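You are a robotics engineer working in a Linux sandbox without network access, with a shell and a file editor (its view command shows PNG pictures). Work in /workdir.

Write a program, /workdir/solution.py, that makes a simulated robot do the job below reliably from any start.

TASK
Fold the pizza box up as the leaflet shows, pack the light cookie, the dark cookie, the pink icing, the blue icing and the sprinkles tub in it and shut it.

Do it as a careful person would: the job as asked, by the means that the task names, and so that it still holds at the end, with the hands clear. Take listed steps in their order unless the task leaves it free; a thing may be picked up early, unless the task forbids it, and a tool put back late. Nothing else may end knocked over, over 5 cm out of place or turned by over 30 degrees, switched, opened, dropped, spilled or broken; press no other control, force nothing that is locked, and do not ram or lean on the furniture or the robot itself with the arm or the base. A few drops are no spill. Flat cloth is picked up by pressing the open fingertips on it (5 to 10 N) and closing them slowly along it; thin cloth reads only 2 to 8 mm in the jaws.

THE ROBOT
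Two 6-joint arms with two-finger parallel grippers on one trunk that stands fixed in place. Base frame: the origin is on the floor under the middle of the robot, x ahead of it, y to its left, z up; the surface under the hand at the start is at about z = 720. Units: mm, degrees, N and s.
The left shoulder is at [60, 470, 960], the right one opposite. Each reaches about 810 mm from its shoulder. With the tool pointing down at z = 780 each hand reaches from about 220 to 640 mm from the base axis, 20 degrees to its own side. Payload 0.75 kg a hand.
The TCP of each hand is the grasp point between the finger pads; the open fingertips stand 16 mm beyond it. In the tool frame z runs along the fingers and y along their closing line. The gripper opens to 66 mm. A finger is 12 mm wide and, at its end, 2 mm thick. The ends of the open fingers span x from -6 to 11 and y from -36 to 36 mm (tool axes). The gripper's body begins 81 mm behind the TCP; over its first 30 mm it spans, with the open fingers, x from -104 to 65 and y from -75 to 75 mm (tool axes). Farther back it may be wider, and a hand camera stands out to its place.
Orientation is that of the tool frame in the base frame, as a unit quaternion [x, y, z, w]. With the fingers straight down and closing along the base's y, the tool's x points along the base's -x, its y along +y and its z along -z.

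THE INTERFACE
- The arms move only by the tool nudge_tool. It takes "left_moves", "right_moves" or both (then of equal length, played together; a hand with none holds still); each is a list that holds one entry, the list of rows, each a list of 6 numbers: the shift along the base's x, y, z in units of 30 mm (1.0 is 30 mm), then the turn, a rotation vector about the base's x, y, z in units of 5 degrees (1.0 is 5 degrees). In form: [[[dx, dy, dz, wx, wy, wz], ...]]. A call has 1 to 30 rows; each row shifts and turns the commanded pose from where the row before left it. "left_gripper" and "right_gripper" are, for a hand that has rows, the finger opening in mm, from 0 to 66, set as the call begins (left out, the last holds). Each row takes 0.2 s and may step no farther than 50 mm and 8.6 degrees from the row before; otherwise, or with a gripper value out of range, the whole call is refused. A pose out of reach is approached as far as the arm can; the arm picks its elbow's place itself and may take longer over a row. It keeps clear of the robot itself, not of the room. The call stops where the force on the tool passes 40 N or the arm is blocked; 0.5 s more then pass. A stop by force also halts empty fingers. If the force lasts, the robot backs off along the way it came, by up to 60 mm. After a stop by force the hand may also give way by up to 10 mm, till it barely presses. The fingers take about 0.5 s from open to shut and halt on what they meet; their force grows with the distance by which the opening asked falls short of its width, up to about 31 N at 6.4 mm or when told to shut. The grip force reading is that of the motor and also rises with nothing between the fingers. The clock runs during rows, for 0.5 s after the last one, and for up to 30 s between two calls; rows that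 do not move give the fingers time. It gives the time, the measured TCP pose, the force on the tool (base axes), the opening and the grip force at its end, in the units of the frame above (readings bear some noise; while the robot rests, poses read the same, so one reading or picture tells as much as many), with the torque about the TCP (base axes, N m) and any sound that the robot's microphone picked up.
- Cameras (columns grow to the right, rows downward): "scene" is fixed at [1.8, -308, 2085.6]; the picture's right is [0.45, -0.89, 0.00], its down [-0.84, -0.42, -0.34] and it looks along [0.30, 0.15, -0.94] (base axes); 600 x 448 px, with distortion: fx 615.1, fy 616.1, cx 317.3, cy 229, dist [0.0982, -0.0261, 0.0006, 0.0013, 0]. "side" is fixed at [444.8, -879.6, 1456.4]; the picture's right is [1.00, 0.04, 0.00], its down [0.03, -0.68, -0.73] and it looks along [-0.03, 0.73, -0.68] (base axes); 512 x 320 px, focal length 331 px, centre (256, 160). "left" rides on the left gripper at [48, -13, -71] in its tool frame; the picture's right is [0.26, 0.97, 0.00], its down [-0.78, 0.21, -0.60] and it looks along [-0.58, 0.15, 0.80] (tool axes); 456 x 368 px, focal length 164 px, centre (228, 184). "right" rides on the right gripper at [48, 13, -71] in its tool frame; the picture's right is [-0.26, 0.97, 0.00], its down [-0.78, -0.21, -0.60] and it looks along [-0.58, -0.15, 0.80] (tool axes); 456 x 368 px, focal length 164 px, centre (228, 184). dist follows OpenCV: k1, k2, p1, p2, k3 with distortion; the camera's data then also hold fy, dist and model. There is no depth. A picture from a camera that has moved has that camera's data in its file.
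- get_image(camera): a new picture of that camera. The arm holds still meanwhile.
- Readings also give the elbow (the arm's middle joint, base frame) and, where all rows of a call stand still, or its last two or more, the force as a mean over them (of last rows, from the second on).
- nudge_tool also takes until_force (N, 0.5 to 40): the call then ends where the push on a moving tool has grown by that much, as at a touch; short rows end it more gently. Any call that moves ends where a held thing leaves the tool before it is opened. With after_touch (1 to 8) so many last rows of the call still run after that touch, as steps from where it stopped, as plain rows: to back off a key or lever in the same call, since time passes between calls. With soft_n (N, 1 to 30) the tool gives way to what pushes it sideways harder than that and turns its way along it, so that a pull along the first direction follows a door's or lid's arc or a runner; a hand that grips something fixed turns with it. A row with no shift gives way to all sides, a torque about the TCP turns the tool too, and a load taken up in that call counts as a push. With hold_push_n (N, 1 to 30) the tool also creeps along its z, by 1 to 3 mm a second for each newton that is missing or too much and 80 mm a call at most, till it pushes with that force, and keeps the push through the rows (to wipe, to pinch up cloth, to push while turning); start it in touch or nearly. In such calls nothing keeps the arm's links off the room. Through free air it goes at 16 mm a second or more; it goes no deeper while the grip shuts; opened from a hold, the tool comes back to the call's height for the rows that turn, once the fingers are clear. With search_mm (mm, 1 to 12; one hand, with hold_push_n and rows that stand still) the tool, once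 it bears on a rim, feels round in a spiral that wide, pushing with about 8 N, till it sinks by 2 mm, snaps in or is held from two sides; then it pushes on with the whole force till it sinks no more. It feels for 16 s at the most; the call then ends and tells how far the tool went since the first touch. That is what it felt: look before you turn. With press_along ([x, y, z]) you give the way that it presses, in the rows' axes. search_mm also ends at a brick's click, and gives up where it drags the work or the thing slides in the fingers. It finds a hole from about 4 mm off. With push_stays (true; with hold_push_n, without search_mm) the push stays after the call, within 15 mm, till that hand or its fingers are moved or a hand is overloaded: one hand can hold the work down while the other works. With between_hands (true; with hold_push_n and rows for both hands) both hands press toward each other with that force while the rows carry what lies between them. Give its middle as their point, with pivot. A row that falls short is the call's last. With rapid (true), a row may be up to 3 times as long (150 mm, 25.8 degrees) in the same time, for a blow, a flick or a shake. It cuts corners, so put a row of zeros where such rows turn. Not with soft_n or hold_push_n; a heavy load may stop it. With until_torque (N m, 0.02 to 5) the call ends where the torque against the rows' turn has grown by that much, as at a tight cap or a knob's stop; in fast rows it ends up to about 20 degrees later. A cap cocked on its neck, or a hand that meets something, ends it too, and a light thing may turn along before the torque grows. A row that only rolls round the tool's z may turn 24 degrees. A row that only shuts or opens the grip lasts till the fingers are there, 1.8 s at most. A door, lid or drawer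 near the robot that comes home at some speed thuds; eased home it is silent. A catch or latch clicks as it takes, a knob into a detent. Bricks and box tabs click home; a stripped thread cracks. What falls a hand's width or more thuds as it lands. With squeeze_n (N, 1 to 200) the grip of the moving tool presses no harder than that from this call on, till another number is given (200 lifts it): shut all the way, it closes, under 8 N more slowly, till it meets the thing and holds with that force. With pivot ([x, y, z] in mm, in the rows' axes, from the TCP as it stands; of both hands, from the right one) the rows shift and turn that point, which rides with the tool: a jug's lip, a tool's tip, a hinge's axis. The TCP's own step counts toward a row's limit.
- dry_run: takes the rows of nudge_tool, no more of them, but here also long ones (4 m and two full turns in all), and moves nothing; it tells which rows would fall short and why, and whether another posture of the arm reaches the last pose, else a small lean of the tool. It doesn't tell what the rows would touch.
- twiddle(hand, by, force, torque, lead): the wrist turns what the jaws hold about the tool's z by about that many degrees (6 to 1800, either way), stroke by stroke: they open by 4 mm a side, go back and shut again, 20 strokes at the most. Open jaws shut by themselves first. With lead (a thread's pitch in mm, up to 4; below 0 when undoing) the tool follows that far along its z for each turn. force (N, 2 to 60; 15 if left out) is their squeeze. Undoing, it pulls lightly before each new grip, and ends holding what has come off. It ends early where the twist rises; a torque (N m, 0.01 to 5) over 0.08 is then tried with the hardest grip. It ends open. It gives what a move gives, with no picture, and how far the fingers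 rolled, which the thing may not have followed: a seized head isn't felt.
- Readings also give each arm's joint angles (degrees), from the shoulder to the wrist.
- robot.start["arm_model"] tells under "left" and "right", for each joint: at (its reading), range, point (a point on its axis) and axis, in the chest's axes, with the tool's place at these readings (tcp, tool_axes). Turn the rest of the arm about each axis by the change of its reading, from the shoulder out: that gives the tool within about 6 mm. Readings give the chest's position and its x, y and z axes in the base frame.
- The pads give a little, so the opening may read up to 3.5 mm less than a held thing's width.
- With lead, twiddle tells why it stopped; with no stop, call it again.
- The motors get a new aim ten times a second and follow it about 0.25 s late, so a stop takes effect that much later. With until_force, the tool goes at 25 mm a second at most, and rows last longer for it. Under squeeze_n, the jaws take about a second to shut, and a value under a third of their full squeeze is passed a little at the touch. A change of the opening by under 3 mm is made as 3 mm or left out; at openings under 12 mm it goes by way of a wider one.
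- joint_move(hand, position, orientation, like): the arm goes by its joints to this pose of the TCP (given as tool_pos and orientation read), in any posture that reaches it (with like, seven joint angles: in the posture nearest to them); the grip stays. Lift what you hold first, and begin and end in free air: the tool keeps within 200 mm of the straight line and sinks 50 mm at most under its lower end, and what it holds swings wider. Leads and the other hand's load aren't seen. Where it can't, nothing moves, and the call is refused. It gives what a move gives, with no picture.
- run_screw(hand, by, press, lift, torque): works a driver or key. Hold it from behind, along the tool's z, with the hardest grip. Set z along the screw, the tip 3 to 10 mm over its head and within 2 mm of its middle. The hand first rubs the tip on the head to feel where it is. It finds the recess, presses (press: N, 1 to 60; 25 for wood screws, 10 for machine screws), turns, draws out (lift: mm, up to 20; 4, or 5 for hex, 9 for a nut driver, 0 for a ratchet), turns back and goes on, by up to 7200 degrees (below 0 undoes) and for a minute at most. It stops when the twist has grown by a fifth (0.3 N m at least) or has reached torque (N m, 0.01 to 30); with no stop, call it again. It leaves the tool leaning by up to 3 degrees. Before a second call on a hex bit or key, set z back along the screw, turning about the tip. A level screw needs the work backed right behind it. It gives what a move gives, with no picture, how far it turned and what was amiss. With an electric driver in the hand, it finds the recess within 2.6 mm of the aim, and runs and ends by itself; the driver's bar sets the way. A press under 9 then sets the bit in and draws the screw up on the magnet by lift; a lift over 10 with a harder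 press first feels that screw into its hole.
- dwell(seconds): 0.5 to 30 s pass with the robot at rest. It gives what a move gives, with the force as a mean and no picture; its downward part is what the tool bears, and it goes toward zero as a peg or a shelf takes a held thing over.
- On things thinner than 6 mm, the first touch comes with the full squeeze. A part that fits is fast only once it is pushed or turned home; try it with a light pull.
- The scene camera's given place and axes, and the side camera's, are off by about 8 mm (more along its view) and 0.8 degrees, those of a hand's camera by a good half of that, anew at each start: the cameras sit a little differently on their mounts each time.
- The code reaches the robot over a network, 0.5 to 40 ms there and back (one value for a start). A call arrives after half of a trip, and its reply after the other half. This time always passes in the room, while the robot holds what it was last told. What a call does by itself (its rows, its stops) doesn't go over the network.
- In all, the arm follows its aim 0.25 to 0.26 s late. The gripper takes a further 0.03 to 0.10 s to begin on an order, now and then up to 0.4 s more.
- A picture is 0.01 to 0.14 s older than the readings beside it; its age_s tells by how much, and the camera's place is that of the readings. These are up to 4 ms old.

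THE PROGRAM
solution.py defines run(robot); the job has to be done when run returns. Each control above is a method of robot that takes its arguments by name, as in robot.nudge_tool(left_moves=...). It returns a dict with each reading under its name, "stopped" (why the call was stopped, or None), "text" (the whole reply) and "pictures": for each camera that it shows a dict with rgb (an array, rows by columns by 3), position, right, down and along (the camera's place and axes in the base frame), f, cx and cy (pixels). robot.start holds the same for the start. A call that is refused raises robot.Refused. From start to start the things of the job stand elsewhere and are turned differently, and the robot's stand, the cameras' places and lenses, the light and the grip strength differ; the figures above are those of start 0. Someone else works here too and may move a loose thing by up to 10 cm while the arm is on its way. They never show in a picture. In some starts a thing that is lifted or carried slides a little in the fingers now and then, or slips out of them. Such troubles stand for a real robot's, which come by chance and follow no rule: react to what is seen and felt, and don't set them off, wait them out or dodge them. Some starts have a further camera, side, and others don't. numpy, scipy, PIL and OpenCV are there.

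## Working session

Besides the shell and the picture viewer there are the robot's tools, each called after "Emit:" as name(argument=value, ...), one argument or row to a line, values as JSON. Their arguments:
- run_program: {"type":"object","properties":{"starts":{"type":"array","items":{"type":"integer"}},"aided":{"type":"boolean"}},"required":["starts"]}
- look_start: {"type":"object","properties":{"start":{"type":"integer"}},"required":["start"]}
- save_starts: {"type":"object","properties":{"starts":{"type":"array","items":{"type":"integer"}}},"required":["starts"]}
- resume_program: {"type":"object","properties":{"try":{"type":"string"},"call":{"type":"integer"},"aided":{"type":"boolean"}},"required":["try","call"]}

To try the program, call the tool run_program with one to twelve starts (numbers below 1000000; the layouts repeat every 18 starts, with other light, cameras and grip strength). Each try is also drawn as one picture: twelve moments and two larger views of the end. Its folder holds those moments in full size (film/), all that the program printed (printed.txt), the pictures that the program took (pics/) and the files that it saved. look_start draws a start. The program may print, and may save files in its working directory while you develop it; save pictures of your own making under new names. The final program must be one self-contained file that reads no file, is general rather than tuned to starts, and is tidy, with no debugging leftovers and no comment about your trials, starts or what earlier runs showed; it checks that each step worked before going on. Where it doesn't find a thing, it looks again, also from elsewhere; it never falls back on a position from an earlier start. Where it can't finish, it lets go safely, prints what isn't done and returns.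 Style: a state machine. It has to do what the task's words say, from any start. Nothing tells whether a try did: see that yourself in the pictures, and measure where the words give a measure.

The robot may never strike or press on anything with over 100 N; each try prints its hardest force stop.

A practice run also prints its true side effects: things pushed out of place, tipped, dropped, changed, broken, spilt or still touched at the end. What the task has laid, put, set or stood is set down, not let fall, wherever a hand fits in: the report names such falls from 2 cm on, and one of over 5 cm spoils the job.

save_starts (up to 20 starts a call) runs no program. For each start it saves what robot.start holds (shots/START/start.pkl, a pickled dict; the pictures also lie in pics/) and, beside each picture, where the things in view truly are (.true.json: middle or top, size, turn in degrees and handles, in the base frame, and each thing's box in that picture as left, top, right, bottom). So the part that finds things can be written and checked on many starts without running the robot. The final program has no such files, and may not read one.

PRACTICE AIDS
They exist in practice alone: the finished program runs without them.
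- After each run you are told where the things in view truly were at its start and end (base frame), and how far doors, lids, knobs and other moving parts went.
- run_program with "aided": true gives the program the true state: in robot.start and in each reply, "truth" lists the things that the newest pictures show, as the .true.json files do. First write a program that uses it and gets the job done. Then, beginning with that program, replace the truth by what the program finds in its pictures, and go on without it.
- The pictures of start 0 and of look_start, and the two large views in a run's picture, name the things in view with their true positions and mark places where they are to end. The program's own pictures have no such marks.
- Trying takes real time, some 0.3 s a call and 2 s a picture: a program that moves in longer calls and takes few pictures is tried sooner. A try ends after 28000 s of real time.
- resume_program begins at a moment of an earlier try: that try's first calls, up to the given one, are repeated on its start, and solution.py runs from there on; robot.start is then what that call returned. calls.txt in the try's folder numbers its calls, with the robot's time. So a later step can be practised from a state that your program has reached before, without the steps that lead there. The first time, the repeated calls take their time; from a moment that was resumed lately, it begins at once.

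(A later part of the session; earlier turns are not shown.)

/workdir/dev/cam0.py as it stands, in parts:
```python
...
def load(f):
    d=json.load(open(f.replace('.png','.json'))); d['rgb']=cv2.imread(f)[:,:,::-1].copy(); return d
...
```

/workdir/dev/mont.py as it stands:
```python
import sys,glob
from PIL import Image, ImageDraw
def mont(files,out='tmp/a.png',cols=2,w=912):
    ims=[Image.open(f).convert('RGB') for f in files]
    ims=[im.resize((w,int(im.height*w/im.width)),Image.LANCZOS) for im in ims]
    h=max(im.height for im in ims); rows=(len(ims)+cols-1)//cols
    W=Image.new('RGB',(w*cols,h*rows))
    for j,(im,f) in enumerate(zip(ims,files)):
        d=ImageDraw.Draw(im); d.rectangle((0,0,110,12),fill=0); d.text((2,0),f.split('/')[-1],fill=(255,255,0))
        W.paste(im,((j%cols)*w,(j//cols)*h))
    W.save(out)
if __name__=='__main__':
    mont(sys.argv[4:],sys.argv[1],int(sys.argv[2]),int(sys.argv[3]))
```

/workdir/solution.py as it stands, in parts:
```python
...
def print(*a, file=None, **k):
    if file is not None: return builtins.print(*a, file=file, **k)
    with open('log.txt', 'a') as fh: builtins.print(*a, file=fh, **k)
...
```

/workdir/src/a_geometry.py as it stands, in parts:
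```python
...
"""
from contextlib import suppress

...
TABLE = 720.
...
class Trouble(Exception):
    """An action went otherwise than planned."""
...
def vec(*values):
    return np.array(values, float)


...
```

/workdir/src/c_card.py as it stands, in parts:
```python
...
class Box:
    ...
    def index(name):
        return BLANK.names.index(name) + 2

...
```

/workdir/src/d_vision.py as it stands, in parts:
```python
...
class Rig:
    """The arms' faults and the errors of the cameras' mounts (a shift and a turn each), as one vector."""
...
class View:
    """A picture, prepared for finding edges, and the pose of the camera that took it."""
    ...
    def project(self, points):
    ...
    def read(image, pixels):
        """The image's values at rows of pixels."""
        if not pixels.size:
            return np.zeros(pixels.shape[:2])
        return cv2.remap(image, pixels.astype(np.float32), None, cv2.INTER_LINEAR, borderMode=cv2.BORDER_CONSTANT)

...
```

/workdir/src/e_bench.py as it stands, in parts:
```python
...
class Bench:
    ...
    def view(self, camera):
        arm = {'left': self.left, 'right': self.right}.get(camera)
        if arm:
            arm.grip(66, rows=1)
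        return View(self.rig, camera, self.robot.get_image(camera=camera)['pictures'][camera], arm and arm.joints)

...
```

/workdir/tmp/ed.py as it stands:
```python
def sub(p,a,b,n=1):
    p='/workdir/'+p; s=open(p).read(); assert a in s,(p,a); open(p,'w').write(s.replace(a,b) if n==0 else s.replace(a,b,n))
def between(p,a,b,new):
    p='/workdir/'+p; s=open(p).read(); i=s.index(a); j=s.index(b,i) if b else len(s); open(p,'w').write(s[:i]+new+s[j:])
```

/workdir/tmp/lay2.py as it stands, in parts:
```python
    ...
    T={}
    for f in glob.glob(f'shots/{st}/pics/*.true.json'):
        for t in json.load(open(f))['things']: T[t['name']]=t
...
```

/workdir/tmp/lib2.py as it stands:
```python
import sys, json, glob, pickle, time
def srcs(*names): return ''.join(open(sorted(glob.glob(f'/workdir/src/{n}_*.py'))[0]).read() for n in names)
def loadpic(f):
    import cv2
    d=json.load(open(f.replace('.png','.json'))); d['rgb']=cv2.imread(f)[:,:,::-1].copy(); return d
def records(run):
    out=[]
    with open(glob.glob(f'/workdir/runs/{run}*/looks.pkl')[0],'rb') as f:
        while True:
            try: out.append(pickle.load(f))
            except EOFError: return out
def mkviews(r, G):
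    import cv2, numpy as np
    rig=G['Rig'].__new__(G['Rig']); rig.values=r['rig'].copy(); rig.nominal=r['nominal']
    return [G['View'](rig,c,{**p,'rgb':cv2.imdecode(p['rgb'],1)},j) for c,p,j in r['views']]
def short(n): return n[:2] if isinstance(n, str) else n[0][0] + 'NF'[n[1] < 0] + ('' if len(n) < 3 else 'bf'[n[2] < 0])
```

View /workdir/tmp/a.png

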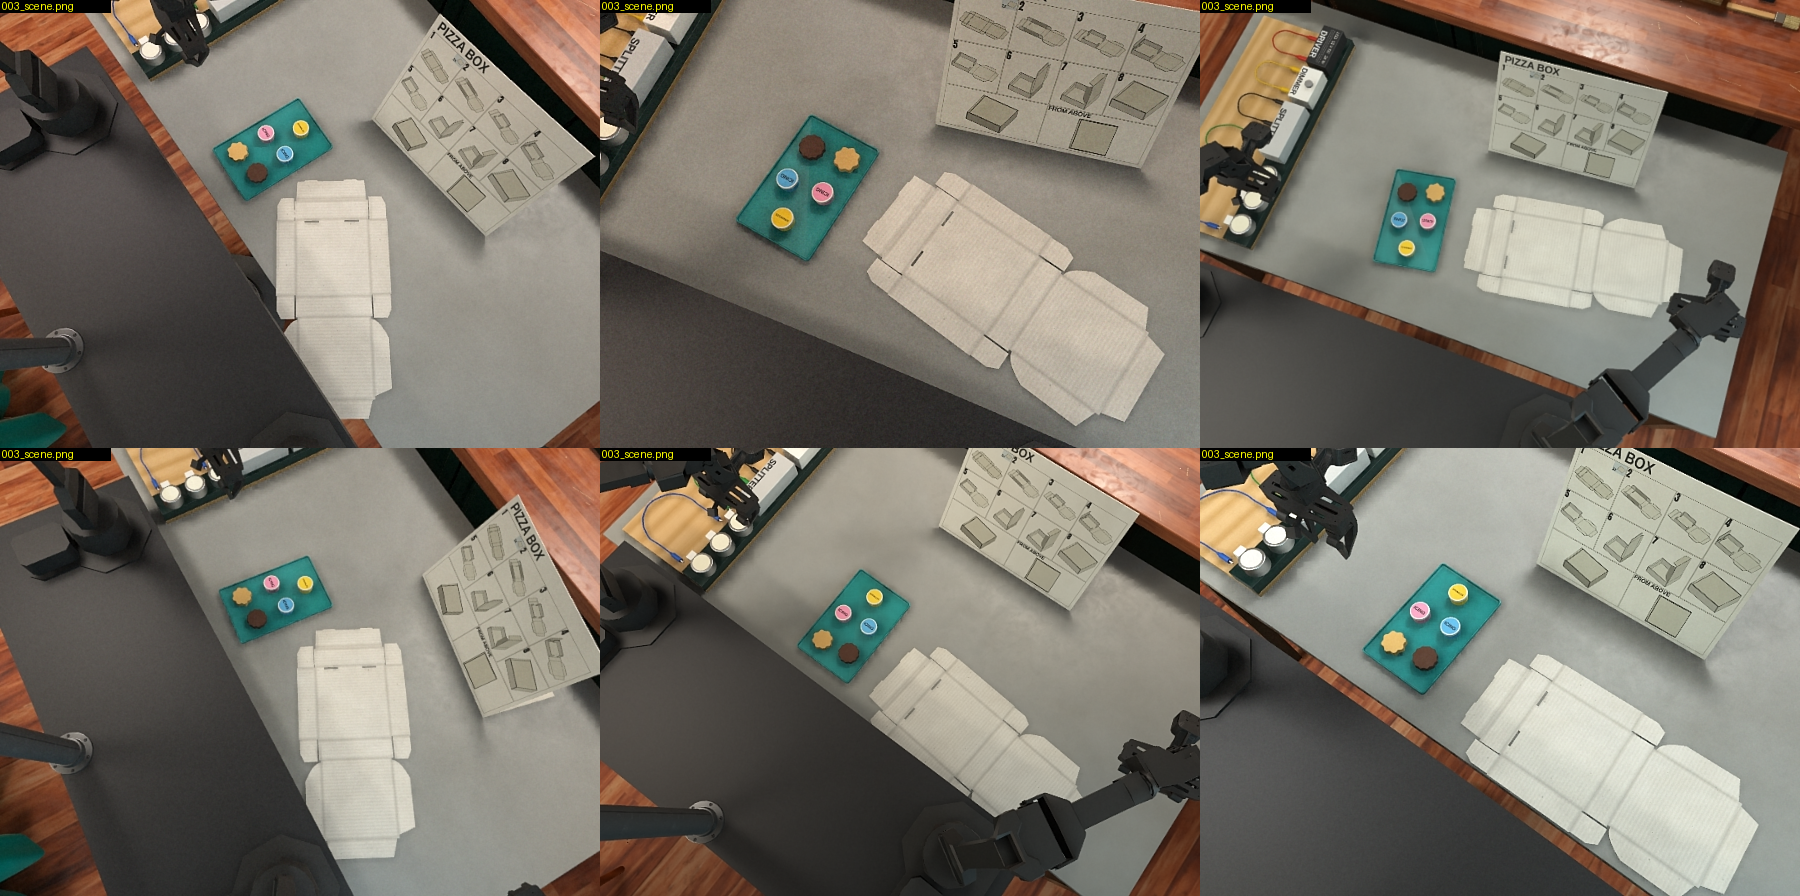

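```bash
cd /workdir/tmp; cat > t20.py <<'E'
from lib2 import *
exec(srcs('a','b','c','d'))
np.set_printoptions(suppress=True,precision=2,linewidth=200)
D={}
for d in sorted(glob.glob('/workdir/shots/*')):
    for cam in ('scene','left','right'):
        f=f'{d}/pics/000_{cam}.png'; im=cv2.imread(f)[:,:,::-1].astype(float); T=json.load(open(f.replace('.png','.true.json'))); T=T if isinstance(T,list) else T['things']
        L=np.log(im+12); c=np.stack([L[...,0]-L[...,1],L[...,2]-L[...,1],L[...,1]],-1)
        grey=(np.hypot(c[...,0],c[...,1])<.25)&(c[...,2]>np.percentile(c[...,2],50)); ref=np.median(c[grey],0)
        for t in T:
            if 'pizza' in t['name'] or 'board' in t['name']: continue
            k=[k for k in t if 'box' in k]
            if not k or not t[k[0]]: continue
            l,u,r,b=t[k[0]]; cx,cy,w=(l+r)/2,(u+b)/2,min(r-l,b-u)*.22
            p=c[max(0,int(cy-w)):int(cy+w)+1,max(0,int(cx-w)):int(cx+w)+1].reshape(-1,3)
            if len(p): D.setdefault((t['name'],cam=='scene'),[]).append(np.median(p,0)-ref)
for k in sorted(D): v=np.array(D[k]); print(k,len(v),np.median(v,0),np.percentile(v,10,axis=0),np.percentile(v,90,axis=0))
E
python3 t20.py; ls ../runs/*/pics/*left.png | wc -l; grep -l "def pack" ../runs/*/solution.py | head -3; grep -l "s.pack(" ../runs/*/solution.py
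```

```text
('blue icing', False) 32 [-0.52  0.25  0.05] [-0.55  0.16 -0.05] [-0.4   0.26  0.16]
('blue icing', True) 17 [-0.5   0.25  0.05] [-0.53  0.24 -0.01] [-0.49  0.26  0.1 ]
('dark cookie', False) 31 [ 0.29 -0.12 -0.87] [ 0.28 -0.13 -1.01] [ 0.3  -0.11 -0.8 ]
('dark cookie', True) 17 [ 0.29 -0.12 -0.86] [ 0.29 -0.13 -0.94] [ 0.3  -0.12 -0.77]
('light cookie', False) 28 [ 0.2  -0.42  0.04] [ 0.14 -0.43 -0.11] [ 0.21 -0.41  0.13]
('light cookie', True) 18 [ 0.21 -0.43  0.07] [ 0.2  -0.44 -0.04] [ 0.22 -0.42  0.13]
('pink icing', False) 34 [ 0.37  0.19 -0.08] [ 0.14  0.16 -0.64] [0.43 0.21 0.03]
('pink icing', True) 18 [ 0.4   0.19 -0.05] [ 0.36  0.18 -0.1 ] [0.45 0.2  0.02]
('sprinkles tub', False) 27 [ 0.1  -0.79  0.25] [ 0.01 -1.09  0.12] [ 0.17 -0.55  0.33]
('sprinkles tub', True) 18 [ 0.13 -0.91  0.26] [ 0.09 -1.13  0.2 ] [ 0.18 -0.84  0.29]
('teal party tray', False) 30 [-0.85  0.02 -0.31] [-0.94  0.01 -0.45] [-0.5   0.03 -0.2 ]
('teal party tray', True) 15 [-0.78  0.02 -0.3 ] [-0.83  0.02 -0.4 ] [-0.68  0.03 -0.2 ]
386
../runs/038_start13/solution.py
../runs/039_start13/solution.py
../runs/040_start13/solution.py
../runs/038_start13/solution.py
```

```bash
cd /workdir; ls runs/038_start13/pics | grep png | tr '\n' ' '; python3 dev/mont.py tmp/a.png 3 600 $(ls runs/038_start13/pics/*left.png | tail -n 3) shots/5/pics/000_left.png shots/2/pics/000_right.png $(ls runs/038_start13/pics/*scene.png | tail -n 1)
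```

```text
441_scene.png 442_side.png 452_scene.png 453_side.png 454_left.png 469_scene.png 470_side.png 471_left.png 486_scene.png 487_side.png 488_left.png 503_scene.png 504_side.png 505_left.png 520_scene.png 521_side.png 522_left.png 536_scene.png 537_side.png 
```

View /workdir/tmp/a.png

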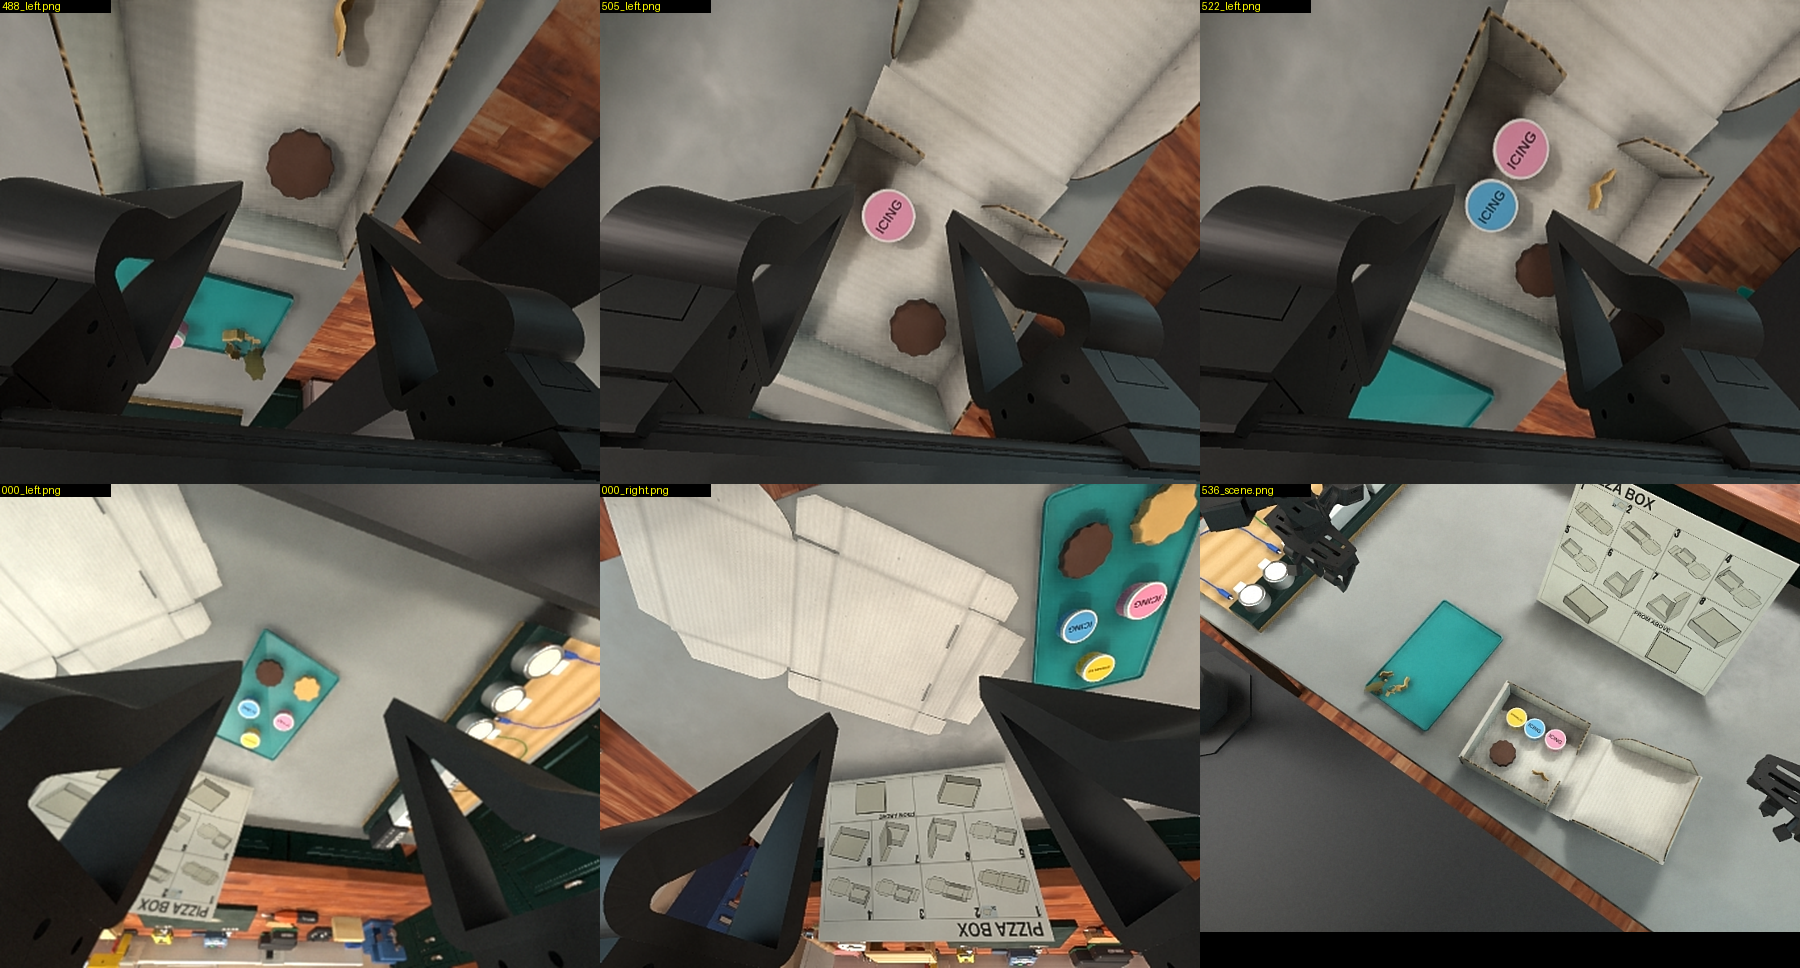

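```bash
cd /workdir; cat > src/d_with_things.py <<'E'


# ---------------------------------------------------------------------------------------- seeing the things
# A colour is the logarithms of red to green, of blue to green and of brightness, against the table's grey.

Thing = namedtuple('Thing', 'name colour radius height squeeze slots')
COOKIE = dict(radius=27, height=16, squeeze=4, slots=((36, 40), (36, -36)))
TUB = dict(radius=21, height=23, squeeze=6, slots=((-47, 52), (-29, 2), (-47, -48)))
THINGS = [Thing('light cookie', (.21, -.43, .05), **COOKIE), Thing('dark cookie', (.29, -.12, -.86), **COOKIE),
          Thing('pink icing', (.39, .19, -.05), **TUB), Thing('blue icing', (-.5, .25, .05), **TUB),
          Thing('sprinkles tub', (.12, -.85, .25), **TUB)]
TEAL = (-.8, .02, -.3)
PALETTE = [thing.colour for thing in THINGS] + [TEAL, (-.45, .02, -.2), (0, 0, .2), (.03, -.04, -.5), (0, 0, -1.3)]
TRAY_FLOOR, BOX_FLOOR = 4, 3
WORKTOP = vec(430, -90), vec(260, 470)      # middle and half size of the region where things are sought


def coloured(view, colour):
    """Where in the picture this is the nearest colour of the palette."""
    red, green, blue = np.moveaxis(np.log(view.rgb + 12.), 2, 0)
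    seen = np.dstack([red - green, blue - green, green])
    grey = (np.hypot(red - green, blue - green) < .25) & (green > np.median(green))
    seen -= np.median(seen[grey], 0) if grey.any() else 0
    misses = [(((seen - entry) * (1, 1.3, .25)) ** 2).sum(2) for entry in PALETTE]
    return ((np.argmin(misses, 0) == PALETTE.index(colour)) & (np.min(misses, 0) < .15)).astype(np.float32)


def map_of(view, colour, middle, half, height):
    """A map, at a millimetre a cell, of where a colour lies at this height; and the cells' places."""
    xs, ys = (np.arange(m - h, m + h + 1) for m, h in zip(middle, half))
    places = np.dstack(np.meshgrid(xs, ys, [TABLE + height], indexing='ij'))
    return view.read(coloured(view, colour), view.project(places)), places


def find_thing(view, thing, middle, half, floor=TRAY_FLOOR):
    """Where a thing stands, as the place that most looks like a disc of its colour; None if there is none."""
    shown, places = map_of(view, thing.colour, middle, half, floor + .8 * thing.height)
    distance = np.hypot(*np.mgrid[-40:41, -40:41]) - (thing.radius - 2)
    disc, ring = np.clip(.5 - distance / 6, 0, 1), (distance > 5) & (distance < 12)
    score = cv2.filter2D(shown, -1, disc / disc.sum() - ring / ring.sum(), borderType=cv2.BORDER_CONSTANT)
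    return places.reshape(-1, 3)[score.argmax()] * (1, 1, 0) + (TABLE + floor) * Z if score.max() > .35 else None


def find_tray(view):
    """The tray's corners."""
    shown, places = map_of(view, TEAL, *WORKTOP, 8)
    patches = cv2.findContours(cv2.morphologyEx((shown > .5).astype(np.uint8), cv2.MORPH_OPEN, np.ones((7, 7))),
                               cv2.RETR_EXTERNAL, cv2.CHAIN_APPROX_SIMPLE)[0]
    patches = [patch for patch in patches if cv2.contourArea(patch) > 1000]
    if not patches:
        raise Trouble('the tray is not to be seen')
    return (cv2.boxPoints(cv2.minAreaRect(np.concatenate(patches)))[:, ::-1] + places[0, 0, :2]).astype(np.float32)
E
cat > tmp/e1.py <<'E'
from ed import *
sub('src/a_geometry.py',"from contextlib import suppress","from collections import namedtuple\nfrom contextlib import suppress")
sub('tmp/lib2.py',"open(sorted(glob.glob(f'/workdir/src/{n}_*.py'))[0]).read() for n in names)","open(f).read() for n in names for f in sorted(glob.glob(f'/workdir/src/{n}_*.py')))")
E
cd tmp; python3 e1.py; ls ../src; cat > t21.py <<'E'
from lib2 import *
exec(srcs('a','b','c','d'))
np.set_printoptions(suppress=True,precision=1,linewidth=200)
for st in range(18):
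    S=pickle.load(open(f'/workdir/shots/{st}/start.pkl','rb')); rig=Rig(S); v=View(rig,'scene',S['pictures']['scene'])
    T=pickle.load(open('layouts.pkl','rb'))[st]; t0=time.time()
    P=[find_thing(v,t,*WORKTOP) for t in THINGS]
    E=[None if p is None else p[:2]-T[t.name]['centre'][:2] for p,t in zip(P,THINGS)]
    m=np.mean([e for e in E if e is not None],0); c=find_tray(v)
    print(st,m,[None if e is None else round(float(np.linalg.norm(e-m)),1) for e in E],c.mean(0)-T['teal party tray']['centre'][:2]-m,np.linalg.norm(c-np.roll(c,1,0),axis=1)[:2],round(time.time()-t0,1))
E
python3 t21.py
```

```text
a_geometry.py
b_arm.py
c_card.py
d_vision.py
d_with_things.py
e_bench.py
f_folding.py
h_states.py
0 [  8.6 -17.2] [1.8, 1.8, 1.8, 0.4, 1.4] [-1.6 -0.6] [166.9 267.3] 1.0
1 [ -29.6 -139.6] [129.8, 524.0, 130.8, 130.8, 132.7] [ 28.1 126. ] [165.5 263. ] 1.1
2 [13.4 11.4] [2.4, 2.4, 1.7, 0.7, 2.7] [ 0.1 -0.3] [265.  167.1] 1.1
3 [-7.6 -9. ] [1.1, 1.7, 1.9, 0.4, 1.2] [ 0.  -1.8] [169.  266.5] 1.2
4 [ 3.4 26.4] [1.5, 2.8, 2.7, 5.1, 3.6] [ 0.4 -3. ] [172.3 269.4] 1.1Traceback (most recent call last):
  File "/workdir/tmp/t21.py", line 10, in <module>
    print(st,m,[None if e is None else round(float(np.linalg.norm(e-m)),1) for e in E],c.mean(0)-T['teal party tray']['centre'][:2]-m,np.linalg.norm(c-np.roll(c,1,0),axis=1)[:2],round(time.time()-t0,1))
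                                                                                                 ~^^^^^^^^^^^^^^^^^^^
KeyError: 'teal party tray'
```

```bash
cd /workdir/tmp; cat > t21.py <<'E'
from lib2 import *
exec(srcs('a','b','c','d').replace("if score.max() > .35 else None","if SC.append(float(round(score.max(),2))) is None else None"))
np.set_printoptions(suppress=True,precision=0,linewidth=200)
for st in range(18):
    S=pickle.load(open(f'/workdir/shots/{st}/start.pkl','rb')); rig=Rig(S); v=View(rig,'scene',S['pictures']['scene'])
    T=pickle.load(open('layouts.pkl','rb'))[st]; SC=[]
    P=[find_thing(v,t,*WORKTOP) for t in THINGS]
    F=[]
    for t,p in zip(THINGS,P):
        u,w=v.project(np.array(T[t.name]['centre'])).astype(int); v2=View(rig,'scene',S['pictures']['scene']); v2.rgb=v.rgb.copy(); v2.rgb[max(w-30,0):w+30,max(u-30,0):u+30]=128
        q=find_thing(v2,t,*WORKTOP); s=SC.pop()
        if s>.15: F.append((t.name[:4],s,q[:2]))
    c=find_tray(v); print(st,SC,F,np.linalg.norm(c-np.roll(c,1,0),axis=1)[:2])
E
python3 t21.py
```

```text
0 [0.9399999976158142, 0.8700000047683716, 0.8600000143051147, 0.8199999928474426, 0.6700000166893005] [('ligh', 0.20999999344348907, array([511., 137.])), ('dark', 0.47999998927116394, array([ 201., -536.]))] [167. 267.]
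1 [0.7799999713897705, 0.6899999976158142, 0.8399999737739563, 0.8199999928474426, 0.6200000047683716] [('ligh', 0.23000000417232513, array([500., 157.])), ('dark', 0.6899999976158142, array([ 200., -515.]))] [166. 263.]
2 [0.9300000071525574, 0.8500000238418579, 0.8600000143051147, 0.8299999833106995, 0.6200000047683716] [('ligh', 0.2199999988079071, array([513.,  78.])), ('dark', 0.6200000047683716, array([206., 356.]))] [265. 167.]
3 [0.9399999976158142, 0.9200000166893005, 0.8700000047683716, 0.8100000023841858, 0.3499999940395355] [('ligh', 0.15000000596046448, array([353., 114.]))] [169. 267.]
4 [0.9399999976158142, 0.8999999761581421, 0.8799999952316284, 0.4300000071525574, 0.5699999928474426] [] [172. 269.]
5 [0.9300000071525574, 0.8199999928474426, 0.8299999833106995, 0.8500000238418579, 0.6499999761581421] [('ligh', 0.20000000298023224, array([568.,  67.]))] [169. 267.]
6 [0.9300000071525574, 0.8500000238418579, 0.8500000238418579, 0.8799999952316284, 0.6600000262260437] [('ligh', 0.18000000715255737, array([415.,  40.])), ('dark', 0.5799999833106995, array([ 220., -293.]))] [268. 167.]
7 [0.949999988079071, 0.9100000262260437, 0.9200000166893005, 0.8799999952316284, 0.5600000023841858] [('ligh', 0.15000000596046448, array([514.,  62.])), ('dark', 0.6700000166893005, array([204., 310.]))] [170. 271.]
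8 [0.9300000071525574, 0.8399999737739563, 0.8299999833106995, 0.8199999928474426, 0.6200000047683716] [('ligh', 0.25, array([442., 178.]))] [170. 267.]
9 [0.9300000071525574, 0.8799999952316284, 0.8500000238418579, 0.8500000238418579, 0.6800000071525574] [('ligh', 0.17000000178813934, array([462.,  82.]))] [268. 167.]
10 [0.9300000071525574, 0.8999999761581421, 0.8899999856948853, 0.8399999737739563, 0.4000000059604645] [] [168. 266.]
11 [0.9100000262260437, 0.8500000238418579, 0.8799999952316284, 0.8299999833106995, 0.6800000071525574] [('ligh', 0.20999999344348907, array([473.,  58.]))] [267. 168.]
12 [0.9200000166893005, 0.8600000143051147, 0.8600000143051147, 0.8799999952316284, 0.6899999976158142] [('ligh', 0.15000000596046448, array([554.,  76.])), ('dark', 0.6000000238418579, array([193., 357.]))] [169. 267.]
13 [0.9100000262260437, 0.8799999952316284, 0.8399999737739563, 0.0, 0.6200000047683716] [('ligh', 0.23000000417232513, array([502., 207.])), ('dark', 0.5099999904632568, array([ 211., -221.]))] [166. 264.]
14 [0.9300000071525574, 0.8399999737739563, 0.8399999737739563, 0.8399999737739563, 0.6600000262260437] [('ligh', 0.1899999976158142, array([523.,  67.])), ('dark', 0.5799999833106995, array([ 209., -539.]))] [167. 262.]
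15 [0.9100000262260437, 0.8399999737739563, 0.8399999737739563, 0.8700000047683716, 0.4099999964237213] [('ligh', 0.20000000298023224, array([205., 148.])), ('dark', 0.6800000071525574, array([203., 356.]))] [166. 266.]
16 [0.9300000071525574, 0.8299999833106995, 0.8399999737739563, 0.7900000214576721, 0.6299999952316284] [('ligh', 0.25999999046325684, array([444.,  95.]))] [168. 266.]
17 [0.9300000071525574, 0.7900000214576721, 0.8399999737739563, 0.8399999737739563, 0.6600000262260437] [('ligh', 0.1899999976158142, array([511., 124.]))] [170. 268.]
```

```bash
cd /workdir/tmp; sed -i 's/np.min(misses, 0) < .15/np.min(misses, 0) < .4/; s/WORKTOP = vec(430, -90), vec(260, 470)/WORKTOP = vec(460, -90), vec(225, 470)/' ../src/d_with_things.py; sed -i 's/float(round(score.max(),2))/int(100*score.max())/; s/s>.15/s>26/' t21.py; python3 t21.py
```

```text
0 [94, 87, 85, 81, 68] [] [167. 267.]
1 [77, 3, 84, 82, 64] [] [166. 263.]
2 [93, 85, 85, 82, 64] [] [265. 167.]
3 [94, 91, 88, 81, 73] [] [169. 267.]
4 [93, 89, 88, 43, 60] [] [173. 269.]
5 [92, 82, 83, 85, 65] [] [169. 267.]
6 [92, 84, 84, 88, 69] [] [268. 167.]
7 [95, 91, 91, 88, 76] [] [170. 271.]
8 [93, 84, 83, 82, 65] [] [171. 260.]
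9 [92, 87, 85, 85, 71] [] [268. 167.]
10 [93, 89, 89, 84, 74] [] [168. 266.]
11 [91, 85, 88, 83, 70] [] [267. 168.]
12 [92, 86, 86, 88, 71] [] [169. 267.]
13 [91, 88, 83, 0, 63] [] [166. 264.]
14 [93, 84, 83, 83, 66] [] [167. 262.]
15 [90, 83, 85, 87, 43] [] [167. 266.]
16 [93, 83, 84, 79, 67] [('ligh', 28, array([444.,  93.]))] [168. 260.]
17 [93, 79, 83, 83, 68] [] [170. 268.]
```

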